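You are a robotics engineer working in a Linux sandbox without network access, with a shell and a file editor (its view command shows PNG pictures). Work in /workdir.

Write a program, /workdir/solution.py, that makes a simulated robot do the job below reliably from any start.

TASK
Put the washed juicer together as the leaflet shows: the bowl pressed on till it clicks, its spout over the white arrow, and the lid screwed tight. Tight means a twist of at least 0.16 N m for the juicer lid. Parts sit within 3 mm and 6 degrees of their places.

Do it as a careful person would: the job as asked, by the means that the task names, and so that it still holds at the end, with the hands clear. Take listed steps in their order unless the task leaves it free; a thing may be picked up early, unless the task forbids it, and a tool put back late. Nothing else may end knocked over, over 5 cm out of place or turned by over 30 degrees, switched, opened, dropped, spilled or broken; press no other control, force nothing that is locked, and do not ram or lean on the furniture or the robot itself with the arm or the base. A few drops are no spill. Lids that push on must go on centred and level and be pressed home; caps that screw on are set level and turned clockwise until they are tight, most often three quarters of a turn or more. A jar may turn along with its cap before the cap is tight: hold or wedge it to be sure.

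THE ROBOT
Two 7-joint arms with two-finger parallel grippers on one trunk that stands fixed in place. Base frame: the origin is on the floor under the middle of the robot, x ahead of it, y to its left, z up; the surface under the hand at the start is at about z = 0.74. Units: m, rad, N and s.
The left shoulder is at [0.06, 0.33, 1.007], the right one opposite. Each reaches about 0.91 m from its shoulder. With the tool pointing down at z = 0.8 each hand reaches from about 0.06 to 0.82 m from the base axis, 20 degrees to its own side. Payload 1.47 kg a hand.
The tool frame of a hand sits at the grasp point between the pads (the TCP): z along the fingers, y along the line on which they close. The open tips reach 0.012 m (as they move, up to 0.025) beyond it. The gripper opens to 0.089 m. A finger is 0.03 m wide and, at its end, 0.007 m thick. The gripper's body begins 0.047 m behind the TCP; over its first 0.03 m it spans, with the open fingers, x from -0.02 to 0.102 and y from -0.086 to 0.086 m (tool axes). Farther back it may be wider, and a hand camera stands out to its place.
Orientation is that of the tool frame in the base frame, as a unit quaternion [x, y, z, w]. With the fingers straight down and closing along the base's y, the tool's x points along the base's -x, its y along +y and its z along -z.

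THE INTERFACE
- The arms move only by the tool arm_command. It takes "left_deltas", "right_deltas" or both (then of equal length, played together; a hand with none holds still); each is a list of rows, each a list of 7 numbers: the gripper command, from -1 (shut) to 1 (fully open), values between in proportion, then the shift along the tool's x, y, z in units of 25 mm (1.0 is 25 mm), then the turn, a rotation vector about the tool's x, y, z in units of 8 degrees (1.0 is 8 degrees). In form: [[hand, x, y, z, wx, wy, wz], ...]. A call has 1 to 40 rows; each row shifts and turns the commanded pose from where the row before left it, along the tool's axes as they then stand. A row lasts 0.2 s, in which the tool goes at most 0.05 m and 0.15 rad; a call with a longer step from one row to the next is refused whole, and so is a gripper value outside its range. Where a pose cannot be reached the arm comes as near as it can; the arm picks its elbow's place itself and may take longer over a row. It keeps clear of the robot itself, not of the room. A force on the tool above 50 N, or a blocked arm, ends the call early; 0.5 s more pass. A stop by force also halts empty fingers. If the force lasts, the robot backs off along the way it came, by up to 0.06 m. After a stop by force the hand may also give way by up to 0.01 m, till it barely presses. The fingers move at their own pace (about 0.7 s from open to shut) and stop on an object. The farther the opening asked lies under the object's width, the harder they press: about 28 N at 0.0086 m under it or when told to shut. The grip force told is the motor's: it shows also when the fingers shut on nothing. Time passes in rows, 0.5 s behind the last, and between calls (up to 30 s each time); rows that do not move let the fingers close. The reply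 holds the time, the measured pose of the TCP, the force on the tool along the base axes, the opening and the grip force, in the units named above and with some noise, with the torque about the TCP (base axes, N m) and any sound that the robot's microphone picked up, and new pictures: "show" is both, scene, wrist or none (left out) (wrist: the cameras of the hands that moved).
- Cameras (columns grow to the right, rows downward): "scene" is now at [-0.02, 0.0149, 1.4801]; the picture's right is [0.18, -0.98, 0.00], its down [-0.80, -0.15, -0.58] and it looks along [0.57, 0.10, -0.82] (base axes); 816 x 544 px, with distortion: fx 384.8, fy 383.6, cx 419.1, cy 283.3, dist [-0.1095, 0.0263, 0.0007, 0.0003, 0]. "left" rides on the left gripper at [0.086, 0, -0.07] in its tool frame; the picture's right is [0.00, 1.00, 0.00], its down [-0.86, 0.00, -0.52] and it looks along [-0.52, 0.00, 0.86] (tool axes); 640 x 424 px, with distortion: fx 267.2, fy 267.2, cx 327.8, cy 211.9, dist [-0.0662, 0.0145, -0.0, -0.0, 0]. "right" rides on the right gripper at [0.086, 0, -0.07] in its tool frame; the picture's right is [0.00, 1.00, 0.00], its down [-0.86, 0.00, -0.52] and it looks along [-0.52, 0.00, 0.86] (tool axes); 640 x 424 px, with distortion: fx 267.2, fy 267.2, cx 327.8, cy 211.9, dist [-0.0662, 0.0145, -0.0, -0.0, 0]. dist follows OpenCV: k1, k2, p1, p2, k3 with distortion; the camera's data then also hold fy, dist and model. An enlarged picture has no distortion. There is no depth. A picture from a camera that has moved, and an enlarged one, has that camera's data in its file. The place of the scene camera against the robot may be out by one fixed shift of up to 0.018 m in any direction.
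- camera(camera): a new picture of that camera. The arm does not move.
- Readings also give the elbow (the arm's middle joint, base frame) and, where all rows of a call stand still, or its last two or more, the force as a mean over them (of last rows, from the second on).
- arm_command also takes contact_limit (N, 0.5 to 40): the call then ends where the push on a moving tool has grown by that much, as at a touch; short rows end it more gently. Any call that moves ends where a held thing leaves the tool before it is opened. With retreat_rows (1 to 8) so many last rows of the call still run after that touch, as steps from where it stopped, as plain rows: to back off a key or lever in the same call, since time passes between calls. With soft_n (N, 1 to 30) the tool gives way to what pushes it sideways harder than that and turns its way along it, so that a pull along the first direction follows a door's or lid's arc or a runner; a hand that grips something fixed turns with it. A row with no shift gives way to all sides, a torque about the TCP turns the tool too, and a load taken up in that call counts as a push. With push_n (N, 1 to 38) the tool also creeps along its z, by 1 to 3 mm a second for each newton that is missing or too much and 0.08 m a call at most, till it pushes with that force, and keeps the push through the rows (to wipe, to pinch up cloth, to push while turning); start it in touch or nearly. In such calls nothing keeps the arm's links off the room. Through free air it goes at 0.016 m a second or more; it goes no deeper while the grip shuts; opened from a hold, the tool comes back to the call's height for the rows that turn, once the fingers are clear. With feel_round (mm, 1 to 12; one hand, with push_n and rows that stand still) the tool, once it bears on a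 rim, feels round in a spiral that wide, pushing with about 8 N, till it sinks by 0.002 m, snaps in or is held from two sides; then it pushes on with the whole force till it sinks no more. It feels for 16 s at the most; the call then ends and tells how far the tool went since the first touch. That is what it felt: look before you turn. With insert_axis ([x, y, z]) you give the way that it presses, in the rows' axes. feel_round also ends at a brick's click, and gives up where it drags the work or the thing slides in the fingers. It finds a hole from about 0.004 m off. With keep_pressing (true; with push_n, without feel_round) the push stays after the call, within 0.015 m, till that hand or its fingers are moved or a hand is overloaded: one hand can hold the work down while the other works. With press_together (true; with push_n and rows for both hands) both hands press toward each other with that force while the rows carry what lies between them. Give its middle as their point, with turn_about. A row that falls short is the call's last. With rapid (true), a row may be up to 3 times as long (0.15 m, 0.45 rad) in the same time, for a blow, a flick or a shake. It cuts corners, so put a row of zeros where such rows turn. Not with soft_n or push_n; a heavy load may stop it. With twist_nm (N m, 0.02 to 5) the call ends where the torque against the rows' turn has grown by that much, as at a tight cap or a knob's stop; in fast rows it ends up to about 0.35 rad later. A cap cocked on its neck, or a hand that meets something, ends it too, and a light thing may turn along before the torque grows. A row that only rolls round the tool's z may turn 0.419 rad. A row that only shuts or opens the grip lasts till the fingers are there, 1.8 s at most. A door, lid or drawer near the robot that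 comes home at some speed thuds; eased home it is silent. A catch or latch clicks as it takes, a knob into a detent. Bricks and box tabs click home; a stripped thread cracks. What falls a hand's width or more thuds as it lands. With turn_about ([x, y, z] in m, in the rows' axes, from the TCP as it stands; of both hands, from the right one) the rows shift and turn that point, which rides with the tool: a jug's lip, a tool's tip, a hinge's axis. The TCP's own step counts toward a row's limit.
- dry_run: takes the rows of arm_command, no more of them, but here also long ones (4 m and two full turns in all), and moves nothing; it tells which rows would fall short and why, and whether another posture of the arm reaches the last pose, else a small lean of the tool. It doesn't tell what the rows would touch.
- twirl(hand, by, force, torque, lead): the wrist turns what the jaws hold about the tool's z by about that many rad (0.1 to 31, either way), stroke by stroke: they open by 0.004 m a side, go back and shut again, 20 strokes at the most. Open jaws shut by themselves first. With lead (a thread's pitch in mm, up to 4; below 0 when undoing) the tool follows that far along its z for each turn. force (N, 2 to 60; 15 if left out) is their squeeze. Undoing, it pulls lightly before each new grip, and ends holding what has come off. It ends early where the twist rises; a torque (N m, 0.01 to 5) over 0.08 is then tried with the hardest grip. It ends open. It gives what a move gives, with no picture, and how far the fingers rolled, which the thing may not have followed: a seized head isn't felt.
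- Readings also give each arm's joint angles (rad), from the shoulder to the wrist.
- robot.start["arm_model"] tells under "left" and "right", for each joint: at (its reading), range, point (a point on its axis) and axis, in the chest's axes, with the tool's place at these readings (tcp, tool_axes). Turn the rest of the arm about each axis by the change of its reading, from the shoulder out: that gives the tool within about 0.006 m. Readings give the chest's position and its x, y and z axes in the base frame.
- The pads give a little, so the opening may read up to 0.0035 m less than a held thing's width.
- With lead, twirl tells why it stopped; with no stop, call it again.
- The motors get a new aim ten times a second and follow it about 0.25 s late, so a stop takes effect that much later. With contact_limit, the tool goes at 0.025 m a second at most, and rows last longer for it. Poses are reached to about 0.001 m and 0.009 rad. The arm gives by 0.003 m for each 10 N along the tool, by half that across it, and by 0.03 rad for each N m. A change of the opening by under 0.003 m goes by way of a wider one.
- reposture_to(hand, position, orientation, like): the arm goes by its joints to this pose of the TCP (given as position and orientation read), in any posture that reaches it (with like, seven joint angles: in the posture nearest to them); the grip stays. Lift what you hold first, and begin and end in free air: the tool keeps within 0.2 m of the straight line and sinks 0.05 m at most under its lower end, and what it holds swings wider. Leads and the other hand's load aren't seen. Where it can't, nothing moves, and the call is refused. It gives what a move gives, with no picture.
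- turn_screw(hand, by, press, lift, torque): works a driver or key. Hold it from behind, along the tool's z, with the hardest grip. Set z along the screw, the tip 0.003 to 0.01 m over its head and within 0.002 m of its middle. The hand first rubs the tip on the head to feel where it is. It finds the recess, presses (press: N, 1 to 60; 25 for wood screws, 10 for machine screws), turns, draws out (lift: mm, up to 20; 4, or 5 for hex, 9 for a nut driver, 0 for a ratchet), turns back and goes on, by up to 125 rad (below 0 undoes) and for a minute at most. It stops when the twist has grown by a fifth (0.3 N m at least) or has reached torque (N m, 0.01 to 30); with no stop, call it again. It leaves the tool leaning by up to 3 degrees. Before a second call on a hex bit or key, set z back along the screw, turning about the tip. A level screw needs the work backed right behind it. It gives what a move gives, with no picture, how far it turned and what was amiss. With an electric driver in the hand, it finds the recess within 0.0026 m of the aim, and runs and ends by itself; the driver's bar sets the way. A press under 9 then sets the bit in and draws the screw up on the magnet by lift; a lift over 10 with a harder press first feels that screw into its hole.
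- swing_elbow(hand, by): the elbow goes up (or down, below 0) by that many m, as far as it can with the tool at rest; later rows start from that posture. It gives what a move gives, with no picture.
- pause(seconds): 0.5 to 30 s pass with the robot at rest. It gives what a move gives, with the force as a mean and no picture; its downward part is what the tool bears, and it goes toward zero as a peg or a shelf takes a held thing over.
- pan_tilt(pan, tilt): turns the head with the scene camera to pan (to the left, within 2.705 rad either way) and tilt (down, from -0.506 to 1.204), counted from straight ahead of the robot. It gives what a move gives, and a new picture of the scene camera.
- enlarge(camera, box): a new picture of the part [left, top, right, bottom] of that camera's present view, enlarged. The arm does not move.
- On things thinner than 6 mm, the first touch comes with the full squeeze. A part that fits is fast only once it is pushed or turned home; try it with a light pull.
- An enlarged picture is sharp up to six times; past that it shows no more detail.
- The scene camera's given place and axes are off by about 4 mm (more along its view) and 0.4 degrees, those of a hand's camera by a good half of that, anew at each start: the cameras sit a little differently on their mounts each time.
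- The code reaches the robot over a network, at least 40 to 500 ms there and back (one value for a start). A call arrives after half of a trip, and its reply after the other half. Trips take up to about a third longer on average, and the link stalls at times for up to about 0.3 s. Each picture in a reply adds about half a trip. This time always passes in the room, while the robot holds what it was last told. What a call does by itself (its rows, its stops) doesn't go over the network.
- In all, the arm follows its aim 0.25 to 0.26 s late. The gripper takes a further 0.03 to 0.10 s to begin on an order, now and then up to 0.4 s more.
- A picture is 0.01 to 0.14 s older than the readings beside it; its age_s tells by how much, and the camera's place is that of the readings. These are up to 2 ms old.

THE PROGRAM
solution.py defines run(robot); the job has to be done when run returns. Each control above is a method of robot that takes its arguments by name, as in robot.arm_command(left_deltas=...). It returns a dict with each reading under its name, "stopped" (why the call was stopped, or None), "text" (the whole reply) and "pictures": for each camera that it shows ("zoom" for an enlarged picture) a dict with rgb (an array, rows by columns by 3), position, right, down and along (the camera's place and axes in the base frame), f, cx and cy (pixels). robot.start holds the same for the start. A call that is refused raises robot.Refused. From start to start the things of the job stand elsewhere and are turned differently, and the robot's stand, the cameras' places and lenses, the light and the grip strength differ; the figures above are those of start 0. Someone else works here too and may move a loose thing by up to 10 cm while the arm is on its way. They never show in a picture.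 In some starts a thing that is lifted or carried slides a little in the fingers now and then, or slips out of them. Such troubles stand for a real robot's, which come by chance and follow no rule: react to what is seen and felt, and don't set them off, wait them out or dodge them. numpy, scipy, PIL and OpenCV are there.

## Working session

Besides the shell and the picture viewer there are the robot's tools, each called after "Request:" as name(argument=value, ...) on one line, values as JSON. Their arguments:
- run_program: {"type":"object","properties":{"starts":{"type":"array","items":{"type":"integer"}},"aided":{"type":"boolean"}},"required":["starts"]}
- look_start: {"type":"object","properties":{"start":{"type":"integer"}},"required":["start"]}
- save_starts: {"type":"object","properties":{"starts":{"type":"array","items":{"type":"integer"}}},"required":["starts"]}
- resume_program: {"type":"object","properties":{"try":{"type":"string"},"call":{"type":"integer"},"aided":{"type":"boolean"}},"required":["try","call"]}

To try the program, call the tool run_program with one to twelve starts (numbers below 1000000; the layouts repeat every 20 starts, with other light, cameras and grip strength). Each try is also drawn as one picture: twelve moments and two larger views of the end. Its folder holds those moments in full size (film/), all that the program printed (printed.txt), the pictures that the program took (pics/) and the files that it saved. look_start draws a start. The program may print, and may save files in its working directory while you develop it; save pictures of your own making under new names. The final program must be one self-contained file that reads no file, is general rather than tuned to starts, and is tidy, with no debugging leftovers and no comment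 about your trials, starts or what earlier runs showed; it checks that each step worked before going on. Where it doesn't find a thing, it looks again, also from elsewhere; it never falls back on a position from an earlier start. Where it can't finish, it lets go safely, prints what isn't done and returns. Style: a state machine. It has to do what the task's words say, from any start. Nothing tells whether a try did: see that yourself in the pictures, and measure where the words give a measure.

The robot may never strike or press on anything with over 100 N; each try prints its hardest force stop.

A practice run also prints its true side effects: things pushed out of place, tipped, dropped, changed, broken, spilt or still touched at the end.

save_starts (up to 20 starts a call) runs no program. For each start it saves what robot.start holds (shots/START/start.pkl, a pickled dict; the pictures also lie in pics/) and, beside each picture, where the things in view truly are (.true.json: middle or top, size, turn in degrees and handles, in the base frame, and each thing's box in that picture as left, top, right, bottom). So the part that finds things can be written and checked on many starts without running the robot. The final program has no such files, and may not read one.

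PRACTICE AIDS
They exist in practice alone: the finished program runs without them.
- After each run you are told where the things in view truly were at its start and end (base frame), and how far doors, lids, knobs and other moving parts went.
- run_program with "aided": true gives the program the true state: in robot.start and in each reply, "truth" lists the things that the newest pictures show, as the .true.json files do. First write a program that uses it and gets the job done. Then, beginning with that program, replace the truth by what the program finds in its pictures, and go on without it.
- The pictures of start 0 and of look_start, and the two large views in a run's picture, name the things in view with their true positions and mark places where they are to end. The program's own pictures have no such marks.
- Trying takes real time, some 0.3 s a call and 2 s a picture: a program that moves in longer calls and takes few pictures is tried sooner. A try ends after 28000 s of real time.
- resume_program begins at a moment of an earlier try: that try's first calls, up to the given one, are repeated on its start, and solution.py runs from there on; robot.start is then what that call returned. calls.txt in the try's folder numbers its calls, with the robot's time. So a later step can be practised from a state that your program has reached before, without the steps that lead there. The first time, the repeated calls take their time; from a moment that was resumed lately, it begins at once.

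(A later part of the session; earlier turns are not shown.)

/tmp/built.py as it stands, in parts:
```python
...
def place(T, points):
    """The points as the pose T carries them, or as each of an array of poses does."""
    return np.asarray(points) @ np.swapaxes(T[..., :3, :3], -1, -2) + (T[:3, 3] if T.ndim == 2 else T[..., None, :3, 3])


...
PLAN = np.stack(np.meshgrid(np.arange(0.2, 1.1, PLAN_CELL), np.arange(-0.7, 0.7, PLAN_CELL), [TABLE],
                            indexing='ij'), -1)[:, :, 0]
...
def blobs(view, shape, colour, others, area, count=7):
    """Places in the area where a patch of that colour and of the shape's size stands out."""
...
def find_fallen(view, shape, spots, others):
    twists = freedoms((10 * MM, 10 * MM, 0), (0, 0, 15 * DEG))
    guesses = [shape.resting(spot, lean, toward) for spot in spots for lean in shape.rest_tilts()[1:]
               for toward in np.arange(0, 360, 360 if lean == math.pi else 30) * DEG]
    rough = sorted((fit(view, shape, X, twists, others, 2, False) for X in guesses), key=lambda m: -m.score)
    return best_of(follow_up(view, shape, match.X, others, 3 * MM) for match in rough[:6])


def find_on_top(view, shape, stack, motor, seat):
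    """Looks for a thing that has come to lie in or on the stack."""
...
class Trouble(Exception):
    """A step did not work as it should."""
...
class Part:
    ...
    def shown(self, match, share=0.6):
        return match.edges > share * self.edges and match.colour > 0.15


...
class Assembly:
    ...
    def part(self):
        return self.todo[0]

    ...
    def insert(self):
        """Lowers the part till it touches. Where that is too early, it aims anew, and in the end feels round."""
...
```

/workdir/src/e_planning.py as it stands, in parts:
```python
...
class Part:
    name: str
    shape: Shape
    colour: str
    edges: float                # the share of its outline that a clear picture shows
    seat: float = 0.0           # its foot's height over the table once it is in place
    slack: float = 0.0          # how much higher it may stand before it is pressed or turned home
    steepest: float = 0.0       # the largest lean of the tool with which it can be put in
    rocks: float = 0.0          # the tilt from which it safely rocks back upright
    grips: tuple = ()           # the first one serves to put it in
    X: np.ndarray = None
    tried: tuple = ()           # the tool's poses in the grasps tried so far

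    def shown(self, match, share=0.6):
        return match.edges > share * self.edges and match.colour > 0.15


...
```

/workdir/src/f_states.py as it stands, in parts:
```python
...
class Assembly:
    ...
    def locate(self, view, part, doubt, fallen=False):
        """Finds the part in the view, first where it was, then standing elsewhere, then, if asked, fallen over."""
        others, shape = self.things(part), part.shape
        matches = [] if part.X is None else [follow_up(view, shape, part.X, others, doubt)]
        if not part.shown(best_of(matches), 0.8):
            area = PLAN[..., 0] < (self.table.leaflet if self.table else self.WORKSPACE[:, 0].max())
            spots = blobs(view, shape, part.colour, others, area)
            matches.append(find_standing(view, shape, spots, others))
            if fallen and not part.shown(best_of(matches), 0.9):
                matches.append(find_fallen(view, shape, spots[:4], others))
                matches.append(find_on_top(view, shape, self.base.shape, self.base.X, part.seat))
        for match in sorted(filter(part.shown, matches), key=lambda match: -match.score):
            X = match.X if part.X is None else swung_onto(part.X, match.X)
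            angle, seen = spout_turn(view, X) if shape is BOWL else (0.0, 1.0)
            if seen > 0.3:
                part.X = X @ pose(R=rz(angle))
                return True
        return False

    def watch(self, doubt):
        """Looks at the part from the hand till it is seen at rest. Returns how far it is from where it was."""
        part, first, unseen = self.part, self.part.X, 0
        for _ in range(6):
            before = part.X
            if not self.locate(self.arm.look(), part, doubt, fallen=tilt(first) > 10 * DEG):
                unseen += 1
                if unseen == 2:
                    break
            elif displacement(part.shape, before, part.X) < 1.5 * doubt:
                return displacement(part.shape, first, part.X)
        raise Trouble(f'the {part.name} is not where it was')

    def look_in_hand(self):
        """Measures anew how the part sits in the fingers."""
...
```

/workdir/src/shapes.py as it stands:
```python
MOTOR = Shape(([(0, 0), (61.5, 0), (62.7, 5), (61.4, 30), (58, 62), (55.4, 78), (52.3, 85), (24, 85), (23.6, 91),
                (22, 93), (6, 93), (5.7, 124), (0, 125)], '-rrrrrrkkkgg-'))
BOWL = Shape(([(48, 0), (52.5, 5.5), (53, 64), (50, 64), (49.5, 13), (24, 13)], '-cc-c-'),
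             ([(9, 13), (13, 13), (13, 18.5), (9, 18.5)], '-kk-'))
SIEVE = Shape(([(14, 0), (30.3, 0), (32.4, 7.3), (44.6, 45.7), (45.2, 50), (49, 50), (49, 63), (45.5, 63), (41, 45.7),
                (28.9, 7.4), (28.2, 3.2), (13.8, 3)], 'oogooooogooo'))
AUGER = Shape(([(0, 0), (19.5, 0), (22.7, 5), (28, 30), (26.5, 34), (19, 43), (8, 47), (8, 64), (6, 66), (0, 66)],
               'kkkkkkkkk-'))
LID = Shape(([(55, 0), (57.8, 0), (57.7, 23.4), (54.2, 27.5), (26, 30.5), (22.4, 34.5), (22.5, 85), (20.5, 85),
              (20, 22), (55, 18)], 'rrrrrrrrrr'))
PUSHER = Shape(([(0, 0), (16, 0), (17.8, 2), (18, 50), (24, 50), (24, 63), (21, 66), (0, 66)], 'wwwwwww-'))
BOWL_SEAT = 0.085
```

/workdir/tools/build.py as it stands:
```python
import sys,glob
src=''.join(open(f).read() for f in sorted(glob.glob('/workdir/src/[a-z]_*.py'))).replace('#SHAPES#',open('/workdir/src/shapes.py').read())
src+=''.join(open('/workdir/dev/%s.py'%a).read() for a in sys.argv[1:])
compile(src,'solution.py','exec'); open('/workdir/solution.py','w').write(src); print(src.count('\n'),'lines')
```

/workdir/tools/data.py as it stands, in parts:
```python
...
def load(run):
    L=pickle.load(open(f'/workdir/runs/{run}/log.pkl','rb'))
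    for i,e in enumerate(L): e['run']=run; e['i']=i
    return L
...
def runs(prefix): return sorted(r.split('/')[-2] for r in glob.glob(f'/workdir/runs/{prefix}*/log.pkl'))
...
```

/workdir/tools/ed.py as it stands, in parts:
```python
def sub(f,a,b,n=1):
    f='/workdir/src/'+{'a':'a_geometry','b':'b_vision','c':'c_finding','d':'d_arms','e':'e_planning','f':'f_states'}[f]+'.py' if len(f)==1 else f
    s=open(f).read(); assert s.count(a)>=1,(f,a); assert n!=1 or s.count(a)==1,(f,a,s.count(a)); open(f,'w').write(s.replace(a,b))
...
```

```bash
cd /workdir; sed -n 271,520p src/f_states.py; cat dev/wrap.py dev/drops.py tools/ed.py tools/sumry.py
```

```text
        above = planner.above_goal(plan)
        beside = arm.within_reach(moved(above, -0.07 * above[:3, 0] * [1, 1, 0]))
        for end in (beside, above) if plan.seating else (above,):
            path = planner.carry_path(arm, arm.T, end, plan.grasp, plan.grip.width)
            if path and (end is above or arm.can_follow(path + [above])):
                arm.follow(path, 0.03)
                return self.align if plan.seating else self.set_down
        raise Trouble(f'the way for the {self.part.name} is not free')

    def set_down(self):
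        arm, plan = self.arm, self.plan
        self.look_in_hand()
        for height in (0.02, -6 * MM):
            if arm.feel(arm.within_reach(backed(plan.goal @ plan.grasp, 0, height)), 3):
                break
        return self.let_go

    def let_go(self):
        self.arm.move_fingers(self.plan.grip.opening)
        self.arm.follow([self.arm.within_reach(backed(self.arm.T, 0.05))], 0.015)
        self.part.X = None
        self.rounds += 1
        return self.survey

    # ------------------------------------------------------------ states: putting a part in

    def align(self):
        """Measures the part and the stack in one picture, so that the errors of camera and arm cancel."""
        arm, plan, base = self.arm, self.plan, self.base
        view, X = self.look_in_hand()
        match = follow_up(view, base.shape, base.X, [(self.part.shape, X)], 2.5 * MM)
        if base.shown(match, 0.5):
            base.X = pose([*match.X[:2, 3], TABLE], base.X[:3, :3])
        elif not self.misses:
            raise Trouble('the juicer is not where it was')
        plan.goal = pose([*self.axis[:2], TABLE + self.part.seat], plan.goal[:3, :3])
        heights = [base.shape.height - self.part.seat + 0.012] + [0.012] * (self.part.shape is BOWL)
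        for height in heights:
            T = backed(plan.goal @ plan.grasp, 0, height)
            if height == heights[0]:
                arm.follow(arm.route(arm.T, T, T[2, 3]), 0.02)
            elif arm.feel(T, 4):
                break
            self.look_in_hand()
            arm.follow([arm.within_reach(backed(plan.goal @ plan.grasp, 0, height - 2 * MM))], 0.02)
        return self.insert

    def insert(self):
        """Lowers the part till it touches. Where that is too early, it aims anew, and in the end feels round."""
        arm, plan = self.arm, self.plan
        for last in (False, False, True):
            arm.feel(backed(plan.goal @ plan.grasp, 0, -4 * MM), 4)
            height = self.height_over_seat()
            if height < self.part.slack:
                return self.fasten
            if not last:
                arm.follow([backed(arm.T, 0, 6 * MM)], 4 * MM)
            elif self.misses:
                arm.press(8, 3, feel_round=4)
            if plan.grip.radius:
                self.look_in_hand()
            if not last:
                arm.follow([backed(plan.goal @ plan.grasp, 0, height + 4 * MM)], 4 * MM)
        return self.fasten if self.height_over_seat() < self.part.slack else self.try_again

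    def try_again(self):
        self.misses += 1
        if self.arm.feel(self.arm.within_reach(backed(self.arm.T, 0, self.planner().above_goal(self.plan)[2, 3]
                                                      - self.arm.T[2, 3])), 10):
            raise Trouble(f'the {self.part.name} is stuck')
        if self.misses > 2:
            raise Trouble(f'the {self.part.name} does not go in')
        return self.carry

    def fasten(self):
        return {BOWL: self.press_bowl, AUGER: self.key_auger, LID: self.screw_lid}.get(self.part.shape, self.release)

    def press_bowl(self):
        for force in (12, 20, 30):
            if not self.bowl_caught:
                self.arm.press(force, 6)
        return self.release if self.bowl_caught else self.try_again

    def key_auger(self):
        """Turns the auger under a light push till it drops onto the shaft and meets it, then back into its play."""
        arm = self.arm
        sign = max((-1, 1), key=lambda sign: arm.room_to_turn(sign, self.axis, arm.ROLL))
        for feel_round in (False, True):
            if feel_round:
                arm.press(8, 3, feel_round=3)
                sign = -sign
            room = min(arm.room_to_turn(sign, self.axis, arm.ROLL), 70 * DEG)
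            if arm.twist(sign * room, 3 * DEG, self.axis, push_n=5, soft_n=1, twist_nm=0.12):
                arm.twist(-sign * 19 * DEG, 4 * DEG, self.axis, still=4, push_n=5, soft_n=1)
            if self.height_over_seat() < 5 * MM:
                return self.release
        return self.try_again

    def screw_lid(self):
        """Turns the lid slowly under a light push. The hand gives way, since a side load levers the bowl off."""
        arm = self.arm
        while self.lid_turn < 4 * math.pi:
            if self.lid_turn > math.pi and not self.bowl_caught:
                return self.refit_bowl
            if arm.room_to_turn(-1, self.axis, arm.ROLL - 0.4) < 15 * DEG:
                self.grip_lid_anew(1)
            room, before = arm.room_to_turn(-1, self.axis, arm.ROLL - 0.4), heading(arm.T)
            met = arm.twist(-room, 3.5 * DEG, self.axis, push_n=5, soft_n=1, twist_nm=0.14)
            self.lid_turn += max((before - heading(arm.T) + 0.2) % (2 * math.pi) - 0.2, 30 * DEG)
            if met:
                return self.tighten_lid
        return self.unscrew_lid

    def tighten_lid(self):
        arm = self.arm
        for _ in range(12):
            if not self.bowl_caught:
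                break
            if arm.room_to_turn(-1, self.axis, arm.ROLL) < 4 * DEG:
                self.grip_lid_anew(1)
            arm.twist(-2 * DEG, DEG, self.axis, still=3)
            if arm.torque[2] + np.cross(arm.T[:3, 3] - self.axis, arm.force)[2] > self.TIGHT:
                return self.release if self.height_over_seat() < 3.5 * MM else self.unscrew_lid
        return self.screw_lid

    def unscrew_lid(self):
        arm = self.arm
        while self.lid_turn > -0.5:
            if arm.room_to_turn(1, self.axis, arm.ROLL - 0.4) < 15 * DEG:
                self.grip_lid_anew(-1)
            room = min(arm.room_to_turn(1, self.axis, arm.ROLL - 0.4), self.lid_turn + 0.6)
            arm.twist(room, 3.5 * DEG, self.axis, push_n=2, soft_n=1)
            self.lid_turn -= max(room, 15 * DEG)
        self.lid_turn = 0.0
        return self.try_again

    def grip_lid_anew(self, sign):
        """Opens, turns the hand that way and shuts it again. After half a turn the fingers are centred as before."""
        arm, width = self.arm, self.plan.grip.width
        pads = place(arm.T, PAD * UP)
        angle = sign * min(arm.room_to_turn(sign, pads, arm.ROLL), math.pi)
        path = [turned(arm.T, share * angle * UP, pads) for share in np.linspace(0, 1, 23)]
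        arm.move_fingers(width + 0.018)
        arm.follow(path)
        arm.follow(path[-1:])
        arm.move_fingers(0, soft_n=1)
        arm.holding = width

    def refit_bowl(self):
        """Lifts the loosened bowl a little by the lid, turns its spout back over the arrow and presses it on."""
        arm, low = self.arm, self.arm.T[2, 3]
        for _ in range(5):
            if arm.T[2, 3] < low + 3 * MM:
                arm.follow([backed(arm.T, 0, 4 * MM)])
        for _ in range(2):
            view = self.enlarged(place(self.base.X, 2 * MOTOR.cage - 0.04 * UP))
            angle, seen = spout_turn(view, moved(self.base.X, BOWL_SEAT * UP))
            if seen > 0.3 and abs(angle) > 2 * DEG:
                back = -angle % (2 * math.pi)
                arm.twist(back if back < arm.room_to_turn(1, self.axis, arm.ROLL) else back - 2 * math.pi,
                          3.5 * DEG, self.axis, soft_n=1)
        arm.feel(backed(arm.T, 0, low - 4 * MM - arm.T[2, 3]), 6)
        if not self.bowl_caught:
            arm.press(12, 6, soft_n=1)
        if not self.bowl_caught:
            raise Trouble('the bowl has come off its catch')
        self.lid_turn = min(self.lid_turn, 2 * math.pi)
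        return self.screw_lid

    def release(self):
        arm = self.arm
        arm.move_fingers(self.plan.grip.width + 0.016)
        arm.follow([backed(arm.T, 0, 0.03), arm.within_reach(backed(arm.T, 0, 0.06))], 0.015)
        return self.check

    def check(self):
        part, base, view = self.part, self.base, self.arm.look()
        match = fit(view, part.shape, self.plan.goal, tumbling(self.plan.goal, 2 * MM, 2 * MM, 1.5 * DEG),
                    [(base.shape, base.X)])
        if not part.shown(match, 0.45) or displacement(part.shape, self.plan.goal, match.X) > 5 * MM:
            raise Trouble(f'the {part.name} does not sit in its place')
        if part.shape is BOWL:
            angle, seen = spout_turn(view, self.plan.goal, 20 * DEG)
            if seen > 0.3 and abs(angle) > 6 * DEG:
                self.faults.append('the spout is not over the arrow')
            self.nozzles = [moved(X, part.seat * UP) for X in NOZZLE_POSES]
        base.shape, base.edges = base.shape.carrying(part.shape, part.seat), min(base.edges, part.edges)
        self.todo.pop(0)
        self.rounds = 0
        return self.survey

    # ------------------------------------------------------------ states: when something went wrong

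    def recover(self):
        arm = self.arm
        if arm.holding and not self.plan.seating:
            return self.lower
        if arm.holding and apart(arm.T @ inverse(self.plan.grasp), self.plan.goal) > self.part.slack + 4 * MM:
            return self.put_back
        if self.plan and self.todo and not arm.parked:
            self.part.X = None
            arm.move_fingers(self.plan.grip.opening)
            arm.feel(arm.within_reach(backed(arm.T, 0.035, 0.015)), 15)
        return self.survey

    def put_back(self):
        arm, planner, held = self.arm, self.planner(), self.plan
        held.seating = False
        for plan in cheapest(planner.set_downs(arm, held.grip, held.grasp, planner.spots()), 4):
            path = planner.carry_path(arm, arm.T, planner.above_goal(plan), plan.grasp, plan.grip.width)
            if path and arm.can_follow(path):
                if arm.feel(arm.within_reach(backed(arm.T, 0, 0.01)), 10):
                    break
                self.plan = plan
                return self.carry
        return self.lower

    def lower(self):
        """Lowers what is held straight down until it rests on something."""
        self.arm.feel(backed(self.arm.T, 0, TABLE + 0.03 - self.arm.T[2, 3]), 3)
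        return self.let_go

    def report(self):
        faults = self.faults + [f'the {part.name} is not in its place' for part in self.todo]
        if self.nozzles and not self.bowl_caught:
            faults.append('the bowl has come off its catch')
        print('Not done: ' + '; '.join(faults) + '.' if faults else 'The juicer is put together.')


def viewpoint(arm, point, distance, roll, back=0.0):
    """A pose of the hand that far from the point and aimed at it, leaning no more than its reach asks."""
    toward = azimuth(point - arm.shoulder)
    for lean in np.arange(0, 55, 5) * DEG:
        R = turn(lean * level(toward - math.pi / 2)) @ rz(toward + math.pi + roll) @ DOWN
        T = pose(point - distance * R[:, 2] - back * R[:, 0], R)
        if arm.spare(T) > 0.02:
            break
    return arm.within_reach(T)


def run(robot):
    Assembly(robot).run()


# ======================= development wrapper (not part of the final program)
import pickle, traceback, time as _time
class Spy:
    def __init__(s, robot):
        s.r=robot; s.start=robot.start; s.Refused=robot.Refused; s.LOG=[]; s.truth={}; s.last=robot.start; s.tag='start'; s.name=None; s.n=0; s.out=open('trace.txt','w'); s.take(robot.start,'start'); s.hook=None
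    def say(s,*a): print('%3d %6.1f'%(s.n,s.last['time']),*a,file=s.out); s.out.flush()
    def take(s,r,call):
        for t in r.get('truth') or []: s.truth[t['name'].replace('juicer ','')]=t
        if 'left_position' in r: s.last=r
        ex=[l for l in r['text'].split('\n') if l.startswith('heard') or 'out of reach' in l or 'fall short' in l]
        st=r.get('stopped')
        if s.tag in('screw_lid','key_auger','refit_bowl') and call=='arm_command':
            h='left' if r['left_grip_width']<r['right_grip_width'] else 'right'; s.say('      f',r[h+'_force'],r[h+'_wrist_torque'],np.round(np.array(r[h+'_position'])*1e3,1))
        if ex or (st and 'as much as was asked' not in st): s.say('    ..',call,[e[:150] for e in ex],(st or '')[:130])
        for c,p in (r.get('pictures') or {}).items():
            q=dict(p); q['rgb']=cv2.imencode('.png',p['rgb'])[1]
            s.LOG.append(dict(tag=s.tag,name=s.name,n=s.n,cam=c,pic=q,truth=dict(s.truth),seen=[t['name'] for t in r.get('truth') or []],state={k:v for k,v in s.last.items() if k not in ('pictures','truth','arm_model')}))
    def __getattr__(s,k):
        def call(**kw):
            r=getattr(s.r,k)(**kw); s.n+=1; s.take(r,k); return r
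        return call
def _true(spy,n):
    t=spy.truth.get(n)
    if not t: return None
    c=np.array(t['centre'])
    if n=='bowl' and t['tilt']<10: c=c+rz(t['yaw']*DEG)@[-0.0110,0.0212,0]
    return c,t['tilt'],t['yaw']
def _watch(A,spy):
    def traced(name):
        f=getattr(Assembly,name)
        def g(self):
            spy.tag=name; spy.name=self.todo[0].name if self.todo else None; k=len(spy.LOG); t0=_time.process_time()
            try:
                h=globals().get('HOOK')
                nxt=h(self,spy,name) if h else None
                return nxt or f(self)
            except Exception as e:
                spy.say('  !!',name,repr(e)[:200]); raise
            finally:
                s='%-8s %-6s %s'%(name[:8],spy.name,self.arm.side[0]); p=self.todo[0] if self.todo else None
                if p and p.name==spy.name:
                    X=self.arm.T@inverse(self.plan.grasp) if self.arm.holding else p.X
                    if X is not None:
                        m=place(X,p.shape.middle); s+=' at %s t%.0f'%(np.round(m*1e3).astype(int),tilt(X)/DEG); tr=_true(spy,p.name)
                        if tr and len(spy.LOG)>k and name!='align':
                            s+=' err %s t%d'%(np.round((m-tr[0])*1e3,1),tr[1])
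                            if p.name=='bowl': s+=' yaw %.1f'%(wrap(azimuth(X[:3,0])-(tr[2]-90)*DEG)/DEG)
                    if self.arm.holding: s+=' w %.1f over %.1f'%(self.arm.width*1e3,self.height_over_seat()*1e3)
                if name=='choose' and self.plan:
                    P=self.plan; T=p.X@P.grasp; U=P.goal@P.grasp
                    s+=' plan c%.1f seat%d lam%.0f lean %.0f/%.0f roll %.1f/%.1f goal %s t%.0f'%(P.cost,P.seating,180-tilt(P.grasp)/DEG,180-tilt(T)/DEG,180-tilt(U)/DEG,P.arm.roll(T),P.arm.roll(U),np.round(P.goal[:3,3],2),tilt(P.goal)/DEG)
                if name in('calibrate_hands','read_arrow'): s+=' motor %s %.1f'%(np.round(self.axis*1e3,1),wrap(azimuth(self.base.X[:3,0])-np.pi)/DEG)
                if name=='survey' and self.table: s+=' leaflet %.3f'%self.table.leaflet
                if name.endswith('lid') or name=='key_auger': s+=' tq %.2f F %s turn %.0f'%(self.arm.torque[2],self.arm.force,self.lid_turn/DEG)
                spy.say(s,'(%.1fs)'%(_time.process_time()-t0))
                for e in spy.LOG[k:]: e['X']={q.name:q.X for q in (self.base,*self.todo)}; e['corr']={a.side:a.correction for a in self.arms}; e['shift']=self.head_shift
        g.__name__=name; return g
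    names='survey read_arrow calibrate_hands search choose approach close_in take_hold carry set_down let_go align insert try_again press_bowl key_auger screw_lid tighten_lid refit_bowl unscrew_lid release check recover put_back lower'.split()
    def look_in_hand(self):
        v,X=A.look_in_hand(self); tr=_true(spy,self.part.name); m=place(X,self.part.shape.middle)
        if tr: spy.say('    in hand err %s tilt %.1f/%d'%(np.round((m-tr[0])*1e3,1),tilt(X)/DEG,tr[1]))
        return v,X
    return type('Traced',(A,),dict({n:traced(n) for n in names if hasattr(A,n)},look_in_hand=look_in_hand))
def run(robot):
    spy=Spy(robot)
    try: _watch(Assembly,spy)(spy).run()
    except Exception: spy.say(traceback.format_exc()); print('CRASH')
    finally: pickle.dump(spy.LOG,open('log.pkl','wb'))

_DROPPED=set(); _RNG=np.random.default_rng(int(_time.time()))
WHICH=('bowl','sieve','auger','lid','pusher')
def HOOK(self,spy,name):
    if name=='carry' and self.plan.seating and self.part.name not in _DROPPED and self.part.name in WHICH:
        _DROPPED.add(self.part.name)
        arm,plan,planner=self.arm,self.plan,self.planner()
        above=planner.above_goal(plan); beside=arm.within_reach(moved(above,-0.07*above[:3,0]*[1,1,0]))
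        path=planner.carry_path(arm,arm.T,beside,plan.grasp,plan.grip.width)+arm.route(beside,above,above[2,3])
        rows=arm.rows_along(path,0.03,0.145); k=int(_RNG.uniform(0.3,1.0)*len(rows))
        d=[[-1.0,*map(float,r)] for r in rows[:k]]+[[min(1,(plan.grip.width+0.012)/0.0445-1),*map(float,r)] for r in rows[k:k+2]]
        arm.set_opening(plan.grip.width+0.012)
        for i in range(0,len(d),40): arm.note(self.robot.arm_command(**{arm.side+'_deltas':d[i:i+40]}))
        arm.holding=None; spy.say('FORCED DROP at row',k,'of',len(rows),np.round(arm.T[:3,3],2))
        raise Trouble('dropped on purpose')
def sub(f,a,b,n=1):
    f='/workdir/src/'+{'a':'a_geometry','b':'b_vision','c':'c_finding','d':'d_arms','e':'e_planning','f':'f_states'}[f]+'.py' if len(f)==1 else f
    s=open(f).read(); assert s.count(a)>=1,(f,a); assert n!=1 or s.count(a)==1,(f,a,s.count(a)); open(f,'w').write(s.replace(a,b))
def between(f,a,z,b):
    """replace from the start of a up to the start of z"""
    f='/workdir/src/'+{'a':'a_geometry','b':'b_vision','c':'c_finding','d':'d_arms','e':'e_planning','f':'f_states'}[f]+'.py' if len(f)==1 else f
    s=open(f).read(); assert s.count(a)==1,(f,a,s.count(a)); i=s.index(a); j=s.index(z,i+1); open(f,'w').write(s[:i]+b+s[j:])
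import sys,glob,re,pickle,numpy as np
for d in sorted(glob.glob('/workdir/runs/%s*'%sys.argv[1])):
    try: t=open(d+'/trace.txt').read().split('\n')
    except Exception: continue
    ev=[re.sub(r'\s+',' ',l)[:130] for l in t if '!!' in l or 'pop' in l or 'try_agai' in l or 'limit at' in l or 'Traceback' in l or 'refit' in l or 'unscrew' in l or 'thud' in l or 'search' in l[:22]]
    F=[np.hypot(*eval(m)[:2]) for l in t for m in re.findall(r' f (\[.*?\])',l)]
    ih=[np.abs(np.array(m.split(),float)) for l in t for m in re.findall(r'in hand err \[(.*?)\]',l)]
    tq=re.findall(r'tighten_.*over (\S+) tq (\S+).*turn (\d+)',"\n".join(t))
    pl=re.findall(r'choose +(\w)\w+ +(\w) .*seat(\d) lam(\d+)',"\n".join(t))
    print(d.split('/')[-1],t[-2].split()[:2],'Fmax %.1f'%max(F+[0]),'inhand',np.max(ih,0) if ih else '',tq,' '.join('%s%s%s%s'%(a,b.upper(),'' if c=='1' else '*',d if d!='0' else '') for a,b,c,d in pl))
    for e in ev[:8]: print('     ',e)
```

```bash
cd /workdir; cat tools/data.py tools/drops.py | head -70; ls runs | tail -12; grep -n "search" runs/033*/trace.txt | cut -c1-170 | head -30
```

```text
import pickle,glob,cv2,numpy as np,math
from scipy.spatial.transform import Rotation
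def rz(a):
    c,s=math.cos(a),math.sin(a); return np.array([[c,-s,0],[s,c,0],[0,0,1.]])
def pose(p=(0,0,0),R=np.eye(3)):
    T=np.eye(4); T[:3,:3]=R; T[:3,3]=p; return T
def load(run):
    L=pickle.load(open(f'/workdir/runs/{run}/log.pkl','rb'))
    for i,e in enumerate(L): e['run']=run; e['i']=i
    return L
def pic(e):
    p=dict(e['pic']); p['rgb']=cv2.imdecode(p['rgb'],1); return p
def runs(prefix): return sorted(r.split('/')[-2] for r in glob.glob(f'/workdir/runs/{prefix}*/log.pkl'))
def tool(e,h=None):
    h=h or e['cam']; s=e['state']; return pose(s[h+'_position'],Rotation.from_quat(s[h+'_orientation']).as_matrix())
def true(e,n):
    t=e['truth'][n]; c=np.array(t['centre']); a=np.radians(t['yaw'])
    if n=='bowl': c=c+rz(a)@[-0.0110,0.0212,0]
    return pose([c[0],c[1],c[2]-t['size'][2]/2 if c[2]-t['size'][2]/2>0.7415 else 0.74],rz(a))
def sheet(ims,cols,out,w=None):
    ims=[cv2.resize(i,(w,int(i.shape[0]*w/i.shape[1])),interpolation=cv2.INTER_AREA) if w else i for i in ims]
    H=max(i.shape[0] for i in ims); W=max(i.shape[1] for i in ims)
    ims=[np.pad(i,((0,H-i.shape[0]),(0,W-i.shape[1]),(0,0))) for i in ims]
    while len(ims)%cols: ims.append(ims[0]*0)
    cv2.imwrite(out,np.vstack([np.hstack(ims[i:i+cols]) for i in range(0,len(ims),cols)]))
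import sys,glob,re
for d in sorted(glob.glob('/workdir/runs/%s*'%sys.argv[1])):
    t=open(d+'/trace.txt').read().split('\n'); print(d.split('/')[-1],t[-2].split()[:2],open(d+'/printed.txt').read().strip().split('\n')[-1][:100])
    out=[];show=False
    for l in t:
        l=re.sub(r'\s+',' ',l).strip(); w=l.split()
        if len(w)<3: continue
        if 'on purpose' in l or 'slipped' in l: show=True; out.append('\n   %s %s'%(w[0],'DROP' if 'purpose' in l else 'SLIP'))
        elif '!!' in l: out.append('!%s:%s'%(w[0],l.split('!!')[1][:70].replace("Trouble('","").replace("')",'')))
        elif 'Traceback' in l: out.append('CRASH')
        elif show and w[2] in('survey','search'):
            m=re.search(r'at (\[.*?\]) (t\d+) err (\[.*?\]) (t\d+)',l)
            out.append('%s(%s)'%(w[2][:3],' '.join([w[3][:3],m[1],m[2]+'/'+m[4],'e%.0f'%max(abs(float(x)) for x in m[3][1:-1].split())]) if m else w[3][:3]+' ?'))
        elif show and w[2]=='choose':
            m=re.search(r'seat(\d) lam(\d+) lean (\S+).* (t\d+)',l)
            if m: out.append('%s%s/%s'%(w[4].upper(),m[2],m[3]+('' if m[1]=='1' else '>'+m[4])))
        elif show and w[2]=='check' : out.append('ok' if 'at [' not in l else 'chk!'); show='at [' in l
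        elif w[2] in('put_back','lower','refit_bo','unscrew_','try_agai'): out.append(w[2])
    s=' '.join(out); print('\n'.join(x[:700] for x in s.split('\n') if x.strip()))
030_start6
031_start10
031_start12
031_start2
031_start6
031_start8
031_start9
032_start9
033_start1
033_start13
033_start4
033_start7
runs/033_start4/trace.txt:143:289  547.2 search   pusher l at [592 533 762] t80 err [ 589.3 1005.6  740.5] t82 (9.5s)
runs/033_start4/trace.txt:151:328  641.6   !! search Trouble('the pusher is not to be seen')
runs/033_start4/trace.txt:152:328  641.6 search   pusher r (16.8s)
runs/033_start4/trace.txt:155:358  717.4 search   pusher r at [ 293 -214  762] t83 err [290.2 258.9 739.6] t82 (16.5s)
runs/033_start4/trace.txt:161:380  772.3 search   pusher l at [594 533 762] t83 err [ 590.5 1006.3  740.4] t82 (9.0s)
runs/033_start7/trace.txt:130:259  482.8 search   pusher l at [596 535 763] t82 err [294.1 308.4 741.1] t82 (9.2s)
runs/033_start7/trace.txt:136:279  532.6 search   pusher l at [594 536 763] t80 err [292.4 308.9 740.6] t82 (10.1s)
runs/033_start7/trace.txt:142:299  579.7 search   pusher l at [596 536 762] t82 err [294.  309.1 740.2] t82 (10.0s)
runs/033_start7/trace.txt:148:319  628.0 search   pusher l at [596 536 763] t82 err [294.2 308.7 740.8] t82 (9.5s)
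runs/033_start7/trace.txt:156:344  685.0 search   pusher l at [594 536 763] t80 err [292.1 308.9 740.8] t82 (9.6s)
runs/033_start7/trace.txt:162:365  735.7 search   pusher l at [594 536 763] t80 err [292.  308.6 740.8] t82 (9.4s)
runs/033_start7/trace.txt:169:387  786.3 search   pusher l at [596 536 762] t82 err [294.3 309.2 740.5] t82 (9.5s)
runs/033_start7/trace.txt:175:407  834.8 search   pusher l at [596 535 763] t83 err [294.2 307.8 741.2] t82 (9.5s)
```

```bash
cd /workdir; grep -n -E "align|insert|in hand|try_ag|carry|check" runs/033_start13/trace.txt | cut -c1-150 | sed -n 1,90p
```

```text
11: 35   88.8   !! carry Trouble('dropped on purpose')
12: 35   88.8 carry    bowl   l at [529 235 772] t0 (0.0s)
19: 54  127.0 carry    bowl   l at [552  42 912] t0 w 5.1 over 54.7 (0.0s)
20: 55  127.0     in hand err [ 0.1  0.6 -1.2] tilt 0.0/0
21: 57  129.7     in hand err [-0.1  0.4 -0.6] tilt 0.0/0
22: 60  134.2     in hand err [-0.2  0.6 -0.9] tilt 0.0/0
23: 61  135.9 align    bowl   l at [621  26 867] t0 w 5.1 over 9.6 (0.3s)
25: 62  137.7 insert   bowl   l at [619  23 857] t0 w 5.1 over -0.1 (0.0s)
28: 65  141.4 check    bowl   l (0.1s)
36: 81  173.2   !! carry Trouble('dropped on purpose')
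37: 81  173.2 carry    sieve  r at [ 725 -138  771] t0 (0.0s)
44: 99  218.4 carry    sieve  r at [ 485 -193  809] t69 w 64.6 over -41.6 (0.0s)
45:100  218.4     in hand err [ 0.4 -1.4 -0.6] tilt 72.2/72
53:120  268.3 carry    sieve  l at [465 114 801] t0 w 4.5 over -69.3 (0.0s)
54:121  268.3     in hand err [ 0.2  0.4 -0.5] tilt 2.1/2
62:142  308.7 carry    sieve  l at [561  62 936] t0 w 6.9 over 65.0 (0.0s)
63:143  308.7     in hand err [ 0.2  0.2 -0.4] tilt 2.4/2
64:145  311.5     in hand err [0.5 1.2 0. ] tilt 0.0/0
65:146  313.1 align    sieve  l at [620  27 930] t0 w 6.9 over 60.0 (0.3s)
66:149  318.6     in hand err [-0.   0.7 -0.6] tilt 0.0/1
67:153  323.0     in hand err [ 0.2  1.1 -0.2] tilt 0.0/0
68:156  326.3     in hand err [-0.6  0.6 -1. ] tilt 0.0/1
69:156  326.3 insert   sieve  l at [622  28 874] t0 err [-0.6  0.7 -1.1] t1 w 6.7 over 3.4 (0.3s)
70:157  331.1 try_agai sieve  l at [622  27 936] t0 w 6.7 over 65.4 (0.0s)
71:159  333.5 carry    sieve  l at [560  61 935] t0 w 6.7 over 64.0 (0.0s)
72:160  333.5     in hand err [ 0.1  0.1 -0.8] tilt 0.0/1
73:162  336.2     in hand err [ 0.1  0.2 -0.2] tilt 0.0/0
74:163  337.8 align    sieve  l at [621  26 931] t0 w 6.7 over 60.1 (0.3s)
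75:164  342.2 insert   sieve  l at [620  25 870] t0 w 6.7 over -0.2 (0.0s)
77:167  345.2 check    sieve  l (0.1s)
85:183  378.1   !! carry Trouble('dropped on purpose')
86:183  378.1 carry    auger  l at [740  86 773] t0 (0.0s)
93:202  418.6 carry    auger  l at [650  78 951] t0 w 15.6 over 73.2 (0.0s)
94:203  418.6     in hand err [-0.   1.3  0.2] tilt 1.9/4
95:205  420.9     in hand err [ 0.2  1.1 -0.3] tilt 0.0/2
96:206  422.5 align    auger  l at [621  25 945] t0 w 15.6 over 67.3 (0.1s)
97:207  426.4 insert   auger  l at [619  25 893] t0 w 15.6 over 15.2 (0.0s)
103:212  438.0 check    auger  l (0.1s)
111:228  473.6   !! carry Trouble('dropped on purpose')
112:228  473.6 carry    lid    l at [436 -67 783] t0 (0.0s)
119:247  511.8 carry    lid    l at [561  60 968] t0 w 43.1 over 45.8 (0.0s)
120:248  511.8     in hand err [0.7 0.7 0. ] tilt 0.0/0
121:250  514.8     in hand err [0.4 1.  0.6] tilt 0.0/0
122:251  516.4 align    lid    l at [621  27 963] t0 w 43.1 over 40.2 (0.2s)
123:258  527.4 insert   lid    l at [622  27 931] t0 w 43.1 over 8.7 (0.0s)
124:259  530.2 try_agai lid    l at [621  26 968] t0 w 43.1 over 45.1 (0.0s)
125:261  532.7 carry    lid    l at [560  62 968] t0 w 43.1 over 45.9 (0.0s)
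126:262  532.7     in hand err [-0.1  0.3  0.5] tilt 0.0/1
127:264  535.3     in hand err [-0.4  0.7  0.3] tilt 0.0/1
128:265  537.0 align    lid    l at [622  27 963] t0 w 43.1 over 40.6 (0.2s)
129:272  548.1 insert   lid    l at [619  24 928] t0 w 43.5 over 5.2 (0.0s)
146:294  610.6 check    lid    l (0.1s)
154:310  644.7   !! carry Trouble('dropped on purpose')
155:310  644.7 carry    pusher l at [ 562 -142  773] t0 (0.0s)
162:328  688.8 carry    pusher r at [ 492 -155  793] t83 w 34.9 over -126.0 (0.0s)
163:329  688.8     in hand err [-0.3 -0.9  0.3] tilt 82.7/83
171:350  735.7 carry    pusher r at [ 676   -3 1013] t0 w 47.4 over 65.6 (0.0s)
172:351  735.7     in hand err [ 0.3 -0.8 -0.7] tilt 3.1/3
173:353  738.2     in hand err [ 0.  -0.6 -0.6] tilt 1.3/0
174:354  739.8 align    pusher r at [ 620   25 1008] t1 w 47.4 over 60.6 (0.2s)
175:355  744.3 insert   pusher r at [620  25 947] t1 w 47.4 over -0.2 (0.0s)
177:358  747.2 check    pusher r (0.1s)
```

```bash
cd /workdir; cat tools/vis.py | head -40; cat > /tmp/al.py <<'E'
import sys; sys.path.insert(0,'/workdir/tools'); sys.path.insert(0,'/workdir')
from data import *
for r in runs('031')+runs('033')+runs('030'):
    L=load(r); last=None; out=[]
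    for e in L:
        if e['tag']=='align' and (last is None or last['tag']!='align') and 'X' in e:
            t=e['truth']['motor']['centre'] if 'motor' in e['truth'] else [v for k,v in e['truth'].items() if 'motor' in k][0]['centre']
            d=(e['X']['motor'][:2,3]-np.array(t[:2]))*1e3
            out.append('%s%s %.1f,%.1f'%(e['name'][0],e['cam'][0].upper(),*d))
        last=e
    print(r,' | '.join(out))
E
python3 /tmp/al.py
```

```text
import sys; sys.path.insert(0,'/workdir/tools')
from data import load,pic,runs,tool,true,sheet
import glob
_src=''.join(open(f).read() for f in sorted(glob.glob('/workdir/src/[a-z]_*.py'))).replace('#SHAPES#',open('/workdir/src/shapes.py').read())
open('/tmp/built.py','w').write(_src)
exec(compile(_src,'/tmp/built.py','exec'))
SH=dict(motor=MOTOR,bowl=BOWL,sieve=SIEVE,auger=AUGER,lid=LID,pusher=PUSHER)
def overlay(rgb,view,shape,X,k=2,pad=25,col=(255,255,0),others=(),gamma=0.75):
    o=Outline(view,shape,X,others)
    if len(o.uv)==0: return np.zeros((50,50,3),np.uint8)
    lo=np.maximum(o.uv.min(0)-pad,0).astype(int); hi=np.minimum(o.uv.max(0)+pad,view.size).astype(int)
    if k is None: k=380/max(hi-lo)
    im=(255*(rgb[lo[1]:hi[1],lo[0]:hi[0],::-1]/255.)**gamma).astype(np.uint8)
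    im=cv2.resize(im,None,fx=k,fy=k,interpolation=cv2.INTER_CUBIC)
    for u,v in (o.uv-lo+0.5)*k-0.5: cv2.circle(im,(int(u*16),int(v*16)),14,col,-1,cv2.LINE_AA,4)
    return im
def mkview(e,corr=np.eye(4)):
    p=pic(e); h=e['cam']
    return View(p,corr,gripper_covers(tool(e),e['state'][h+'_grip_width']) if h in ('left','right') else ()),p['rgb']
031_start10 bL 0.1,1.0 | sR -0.5,-0.2 | aL 1.0,1.7 | lL 0.7,1.5 | pL 0.6,1.3
031_start12 bL 0.2,-0.2 | sR -0.2,-0.0 | aL 0.7,0.1 | lL 0.8,0.3 | pL 0.5,-0.4
031_start2 bL 0.9,0.4 | sR -0.2,-0.8 | aR -0.8,-1.4 | lR -0.2,-1.3 | pR -0.2,-0.7
031_start6 bL -0.1,-0.1 | sR -0.3,0.4 | aL 0.1,-0.0 | lL -0.1,-0.2 | pL 0.3,-0.2
031_start8 bL 1.0,0.4 | sR -0.6,1.1 | aR -2.2,1.6 | lL 0.1,0.3 | pL 1.2,0.6
031_start9 bL 0.8,0.5 | sR -0.1,-0.4 | aR -1.1,0.9 | lR -1.2,0.5 | pR -0.7,0.3
033_start1 bL -0.1,1.2 | sL 0.2,0.6 | aL 0.4,0.6 | lL 0.2,1.0 | pL -0.2,1.3
033_start13 bL 0.8,1.0 | sL 1.2,1.3 | sL 1.3,1.4 | aL 0.7,1.4 | lL 1.2,1.8 | pR -0.3,0.2
033_start4 bL 0.3,-0.1 | sR -0.1,0.1 | aL -0.2,0.1 | lR -1.1,0.6
033_start7 bL 0.9,0.7 | sR -0.3,-0.8 | aR 0.3,-0.9 | lL 0.3,0.5
```

```bash
cd /workdir; cat > /tmp/e1.py <<'E'
import sys; sys.path.insert(0,'/workdir/tools')
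from ed import *
sub('f','''            spots = blobs(view, shape, part.colour, others, area)
''','''            for spot in part.missed_at:
                if sum(np.linalg.norm(spot - other) < 0.03 for other in part.missed_at) > 1:
                    area &= np.linalg.norm(PLAN[..., :2] - spot, axis=-1) > 0.04
            spots = blobs(view, shape, part.colour, others, area)
''')
sub('f','''                matches.append(find_fallen(view, shape, spots[:4], others))
                matches.append(find_on_top(view, shape, self.base.shape, self.base.X, part.seat))
''','''                tumbled = (find_fallen(view, shape, spots[:4], others),
                           find_on_top(view, shape, self.base.shape, self.base.X, part.seat))
                matches += [match for match in tumbled if part.shown(match, 0.75)]
''')
sub('f','''        raise Trouble(f'the {part.name} is not where it was')

    def look_in_hand''','''        if unseen == 2:
            part.missed_at += (place(part.X, part.shape.middle)[:2],)
        raise Trouble(f'the {part.name} is not where it was')

    def look_in_hand''')
sub('e','''    tried: tuple = ()           # the tool's poses in the grasps tried so far
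''','''    tried: tuple = ()           # the tool's poses in the grasps tried so far
    missed_at: tuple = ()       # places where it seemed to be, but a hand did not see it
''')
sub('dev/drops.py','_RNG.uniform(0.3,1.0)','_RNG.uniform(0.8,1.0)')
sub('dev/drops.py',"WHICH=('bowl','sieve','auger','lid','pusher')","WHICH=('bowl','sieve','auger','lid','pusher')")
E
python3 /tmp/e1.py; python3 tools/build.py wrap drops
```

```text
1615 lines
```

Request:
run_program(starts=[0,3,5,11], aided=true)

```text
start 0: the program ran to its end; ended at 666 s after 348 calls; force stops 0; side effects: jc lid on the floor; jc lid was dropped, not set down; jc sieve was dropped, not set down; picture: runs/034_start0/film.png
truly, at the start (base frame, m): juicer sieve middle [0.64, -0.172, 0.771], turned 91.0 degrees; juicer auger middle [0.716, -0.052, 0.773], turned -37.0 degrees; juicer pusher middle [0.43, -0.172, 0.773], turned 73.0 degrees; juicer bowl middle [0.569, 0.221, 0.772], turned 49.0 degrees; juicer lid middle [0.406, 0.021, 0.782], turned 59.0 degrees; blue bottle hood middle [0.465, 0.365, 0.762], turned 90.0 degrees; juicer motor middle [0.57, -0.025, 0.802], turned -90.0 degrees; pink bottle hood middle [0.555, 0.365, 0.762], turned 90.0 degrees; yellow bottle hood middle [0.645, 0.365, 0.762], turned 90.0 degrees; yellow bottle collar middle [0.455, 0.455, 0.751], turned 90.0 degrees; blue bottle collar middle [0.545, 0.455, 0.751], turned 90.0 degrees
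truly, at the end (base frame, m): juicer sieve middle [0.57, -0.026, 0.87], turned -135.0 degrees; juicer auger middle [0.57, -0.025, 0.877], turned 29.0 degrees; juicer pusher middle [0.383, -0.257, 0.762], turned -34.0 degrees; juicer bowl middle [0.549, -0.036, 0.857], turned -89.0 degrees; juicer lid middle [0.278, -0.575, 0.041], turned 0.0 degrees; yellow bottle collar middle [0.455, 0.455, 0.751], turned 90.0 degrees; mineral cartridge middle [0.605, -0.675, 0.785], turned 90.0 degrees; baby bottle caddy middle [0.595, 0.675, 0.76], turned -90.0 degrees; filter seal middle [0.53, -0.815, 0.76], turned 90.0 degrees; blue bottle collar middle [0.545, 0.455, 0.751], turned 90.0 degrees; sediment cartridge middle [0.655, -0.605, 0.785], turned 90.0 degrees; blue bottle hood middle [0.465, 0.365, 0.762], turned 90.0 degrees; pink bottle hood middle [0.555, 0.365, 0.762], turned 90.0 degrees; filter seal middle [0.53, -0.89, 0.76], turned 90.0 degrees; pink bottle collar middle [0.635, 0.455, 0.751], turned 90.0 degrees; blue baby bottle middle [0.465, 0.975, 0.8], turned -130.0 degrees
carry: dropped on purpose
carry: dropped on purpose
carry: the part slipped out of the fingers
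carry: dropped on purpose
approach: the auger is not where it was
approach: the auger is not where it was
carry: dropped on purpose
search: the lid is not to be seen
search: the lid is not to be seen
Not done: the lid is not in its place; the pusher is not in its place.

start 3: the program ran to its end; ended at 273 s after 143 calls; force stops 0; side effects: none; picture: runs/034_start3/film.png
truly, at the start (base frame, m): juicer sieve middle [0.411, 0.052, 0.771], turned -40.0 degrees; juicer auger middle [0.593, -0.04, 0.773], turned -14.0 degrees; juicer pusher middle [0.482, -0.071, 0.773], turned -97.0 degrees; juicer bowl middle [0.63, 0.342, 0.772], turned -74.0 degrees; juicer lid middle [0.457, 0.343, 0.782], turned 168.0 degrees; blue bottle hood middle [0.465, 0.465, 0.762], turned 90.0 degrees; juicer motor middle [0.57, 0.075, 0.802], turned -90.0 degrees; pink bottle hood middle [0.555, 0.465, 0.762], turned 90.0 degrees; yellow bottle collar middle [0.455, 0.555, 0.751], turned 90.0 degrees; yellow bottle hood middle [0.645, 0.465, 0.762], turned 90.0 degrees
truly, at the end (base frame, m): juicer sieve middle [0.569, 0.075, 0.87], turned 109.0 degrees; juicer auger middle [0.566, 0.077, 0.893], turned 43.0 degrees; juicer pusher middle [0.482, -0.071, 0.773], turned -97.0 degrees; juicer bowl middle [0.549, 0.064, 0.857], turned -90.0 degrees; juicer lid middle [0.457, 0.343, 0.782], turned 168.0 degrees; yellow bottle collar middle [0.455, 0.555, 0.751], turned 90.0 degrees; blue bottle hood middle [0.465, 0.465, 0.762], turned 90.0 degrees; filter seal middle [0.53, -0.715, 0.76], turned 90.0 degrees; blue bottle collar middle [0.545, 0.555, 0.751], turned 90.0 degrees; mineral cartridge middle [0.605, -0.575, 0.785], turned 90.0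 degrees; filter seal middle [0.53, -0.79, 0.76], turned 90.0 degrees; pink bottle hood middle [0.555, 0.465, 0.762], turned 90.0 degrees; seal board middle [0.53, -0.79, 0.749], turned -90.0 degrees; sediment cartridge middle [0.655, -0.505, 0.785], turned 90.0 degrees; baby bottle caddy middle [0.595, 0.775, 0.76], turned -90.0 degrees; pink bottle collar middle [0.635, 0.555, 0.751], turned 90.0 degrees
carry: dropped on purpose
carry: dropped on purpose
carry: dropped on purpose
choose: no way to take hold of the auger
choose: no way to take hold of the auger
choose: no way to take hold of the auger
Not done: the auger is not in its place; the lid is not in its place; the pusher is not in its place.

start 5: the program ran to its end; ended at 687 s after 285 calls; force stops 0; side effects: jc sieve on the floor; picture: runs/034_start5/film.png
truly, at the start (base frame, m): juicer sieve middle [0.657, -0.291, 0.771], turned -168.0 degrees; juicer auger middle [0.776, -0.072, 0.773], turned -39.0 degrees; juicer pusher middle [0.48, -0.142, 0.773], turned -170.0 degrees; juicer bowl middle [0.688, 0.098, 0.772], turned 174.0 degrees; juicer lid middle [0.511, 0.055, 0.782], turned 82.0 degrees; juicer motor middle [0.62, -0.125, 0.802], turned -90.0 degrees; blue bottle hood middle [0.515, 0.265, 0.762], turned 90.0 degrees
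truly, at the end (base frame, m): juicer sieve middle [0.686, -0.621, 0.039], turned 150.0 degrees; juicer auger middle [0.776, -0.072, 0.773], turned -39.0 degrees; juicer pusher middle [0.479, -0.141, 0.773], turned -170.0 degrees; juicer bowl middle [0.599, -0.136, 0.857], turned -90.0 degrees; juicer lid middle [0.511, 0.055, 0.782], turned 82.0 degrees; baby bottle caddy middle [0.645, 0.575, 0.76], turned -90.0 degrees; mineral cartridge middle [0.655, -0.775, 0.785], turned 90.0 degrees; yellow bottle collar middle [0.505, 0.355, 0.751], turned 90.0 degrees; sediment cartridge middle [0.705, -0.705, 0.785], turned 90.0 degrees
carry: dropped on purpose
carry: dropped on purpose
approach: the sieve is not where it was
approach: the sieve is not where it was
approach: the sieve is not where it was
approach: the sieve is not where it was
approach: the sieve is not where it was
approach: the sieve is not where it was
approach: the sieve is not where it was
approach: the sieve is not where it was
approach: the sieve is not where it was
approach: the sieve is not where it was
Not done: the sieve is not in its place; the auger is not in its place; the lid is not in its place; the pusher is not in its place.

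start 11: the program ran to its end; ended at 374 s after 165 calls; force stops 0; side effects: jc sieve on the floor; jc pusher on the floor; picture: runs/034_start11/film.png
truly, at the start (base frame, m): juicer sieve middle [0.768, -0.221, 0.771], turned -52.0 degrees; juicer auger middle [0.635, -0.236, 0.773], turned -121.0 degrees; juicer pusher middle [0.537, -0.085, 0.773], turned 112.0 degrees; juicer bowl middle [0.706, 0.184, 0.772], turned 178.0 degrees; juicer lid middle [0.516, 0.08, 0.782], turned -93.0 degrees; juicer motor middle [0.67, -0.075, 0.802], turned -90.0 degrees; blue bottle hood middle [0.565, 0.315, 0.762], turned 90.0 degrees
truly, at the end (base frame, m): juicer auger middle [0.561, -0.263, 0.773], turned -121.0 degrees; juicer pusher middle [-0.037, -0.603, 0.022], turned -76.0 degrees; juicer bowl middle [0.649, -0.086, 0.857], turned -90.0 degrees; juicer lid middle [0.516, 0.08, 0.782], turned -93.0 degrees; yellow bottle collar middle [0.555, 0.405, 0.751], turned 90.0 degrees
carry: dropped on purpose
carry: dropped on purpose
search: the sieve is not to be seen
approach: the sieve is not where it was
search: the sieve is not to be seen
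Not done: the sieve is not in its place; the auger is not in its place; the lid is not in its place; the pusher is not in its place.
```

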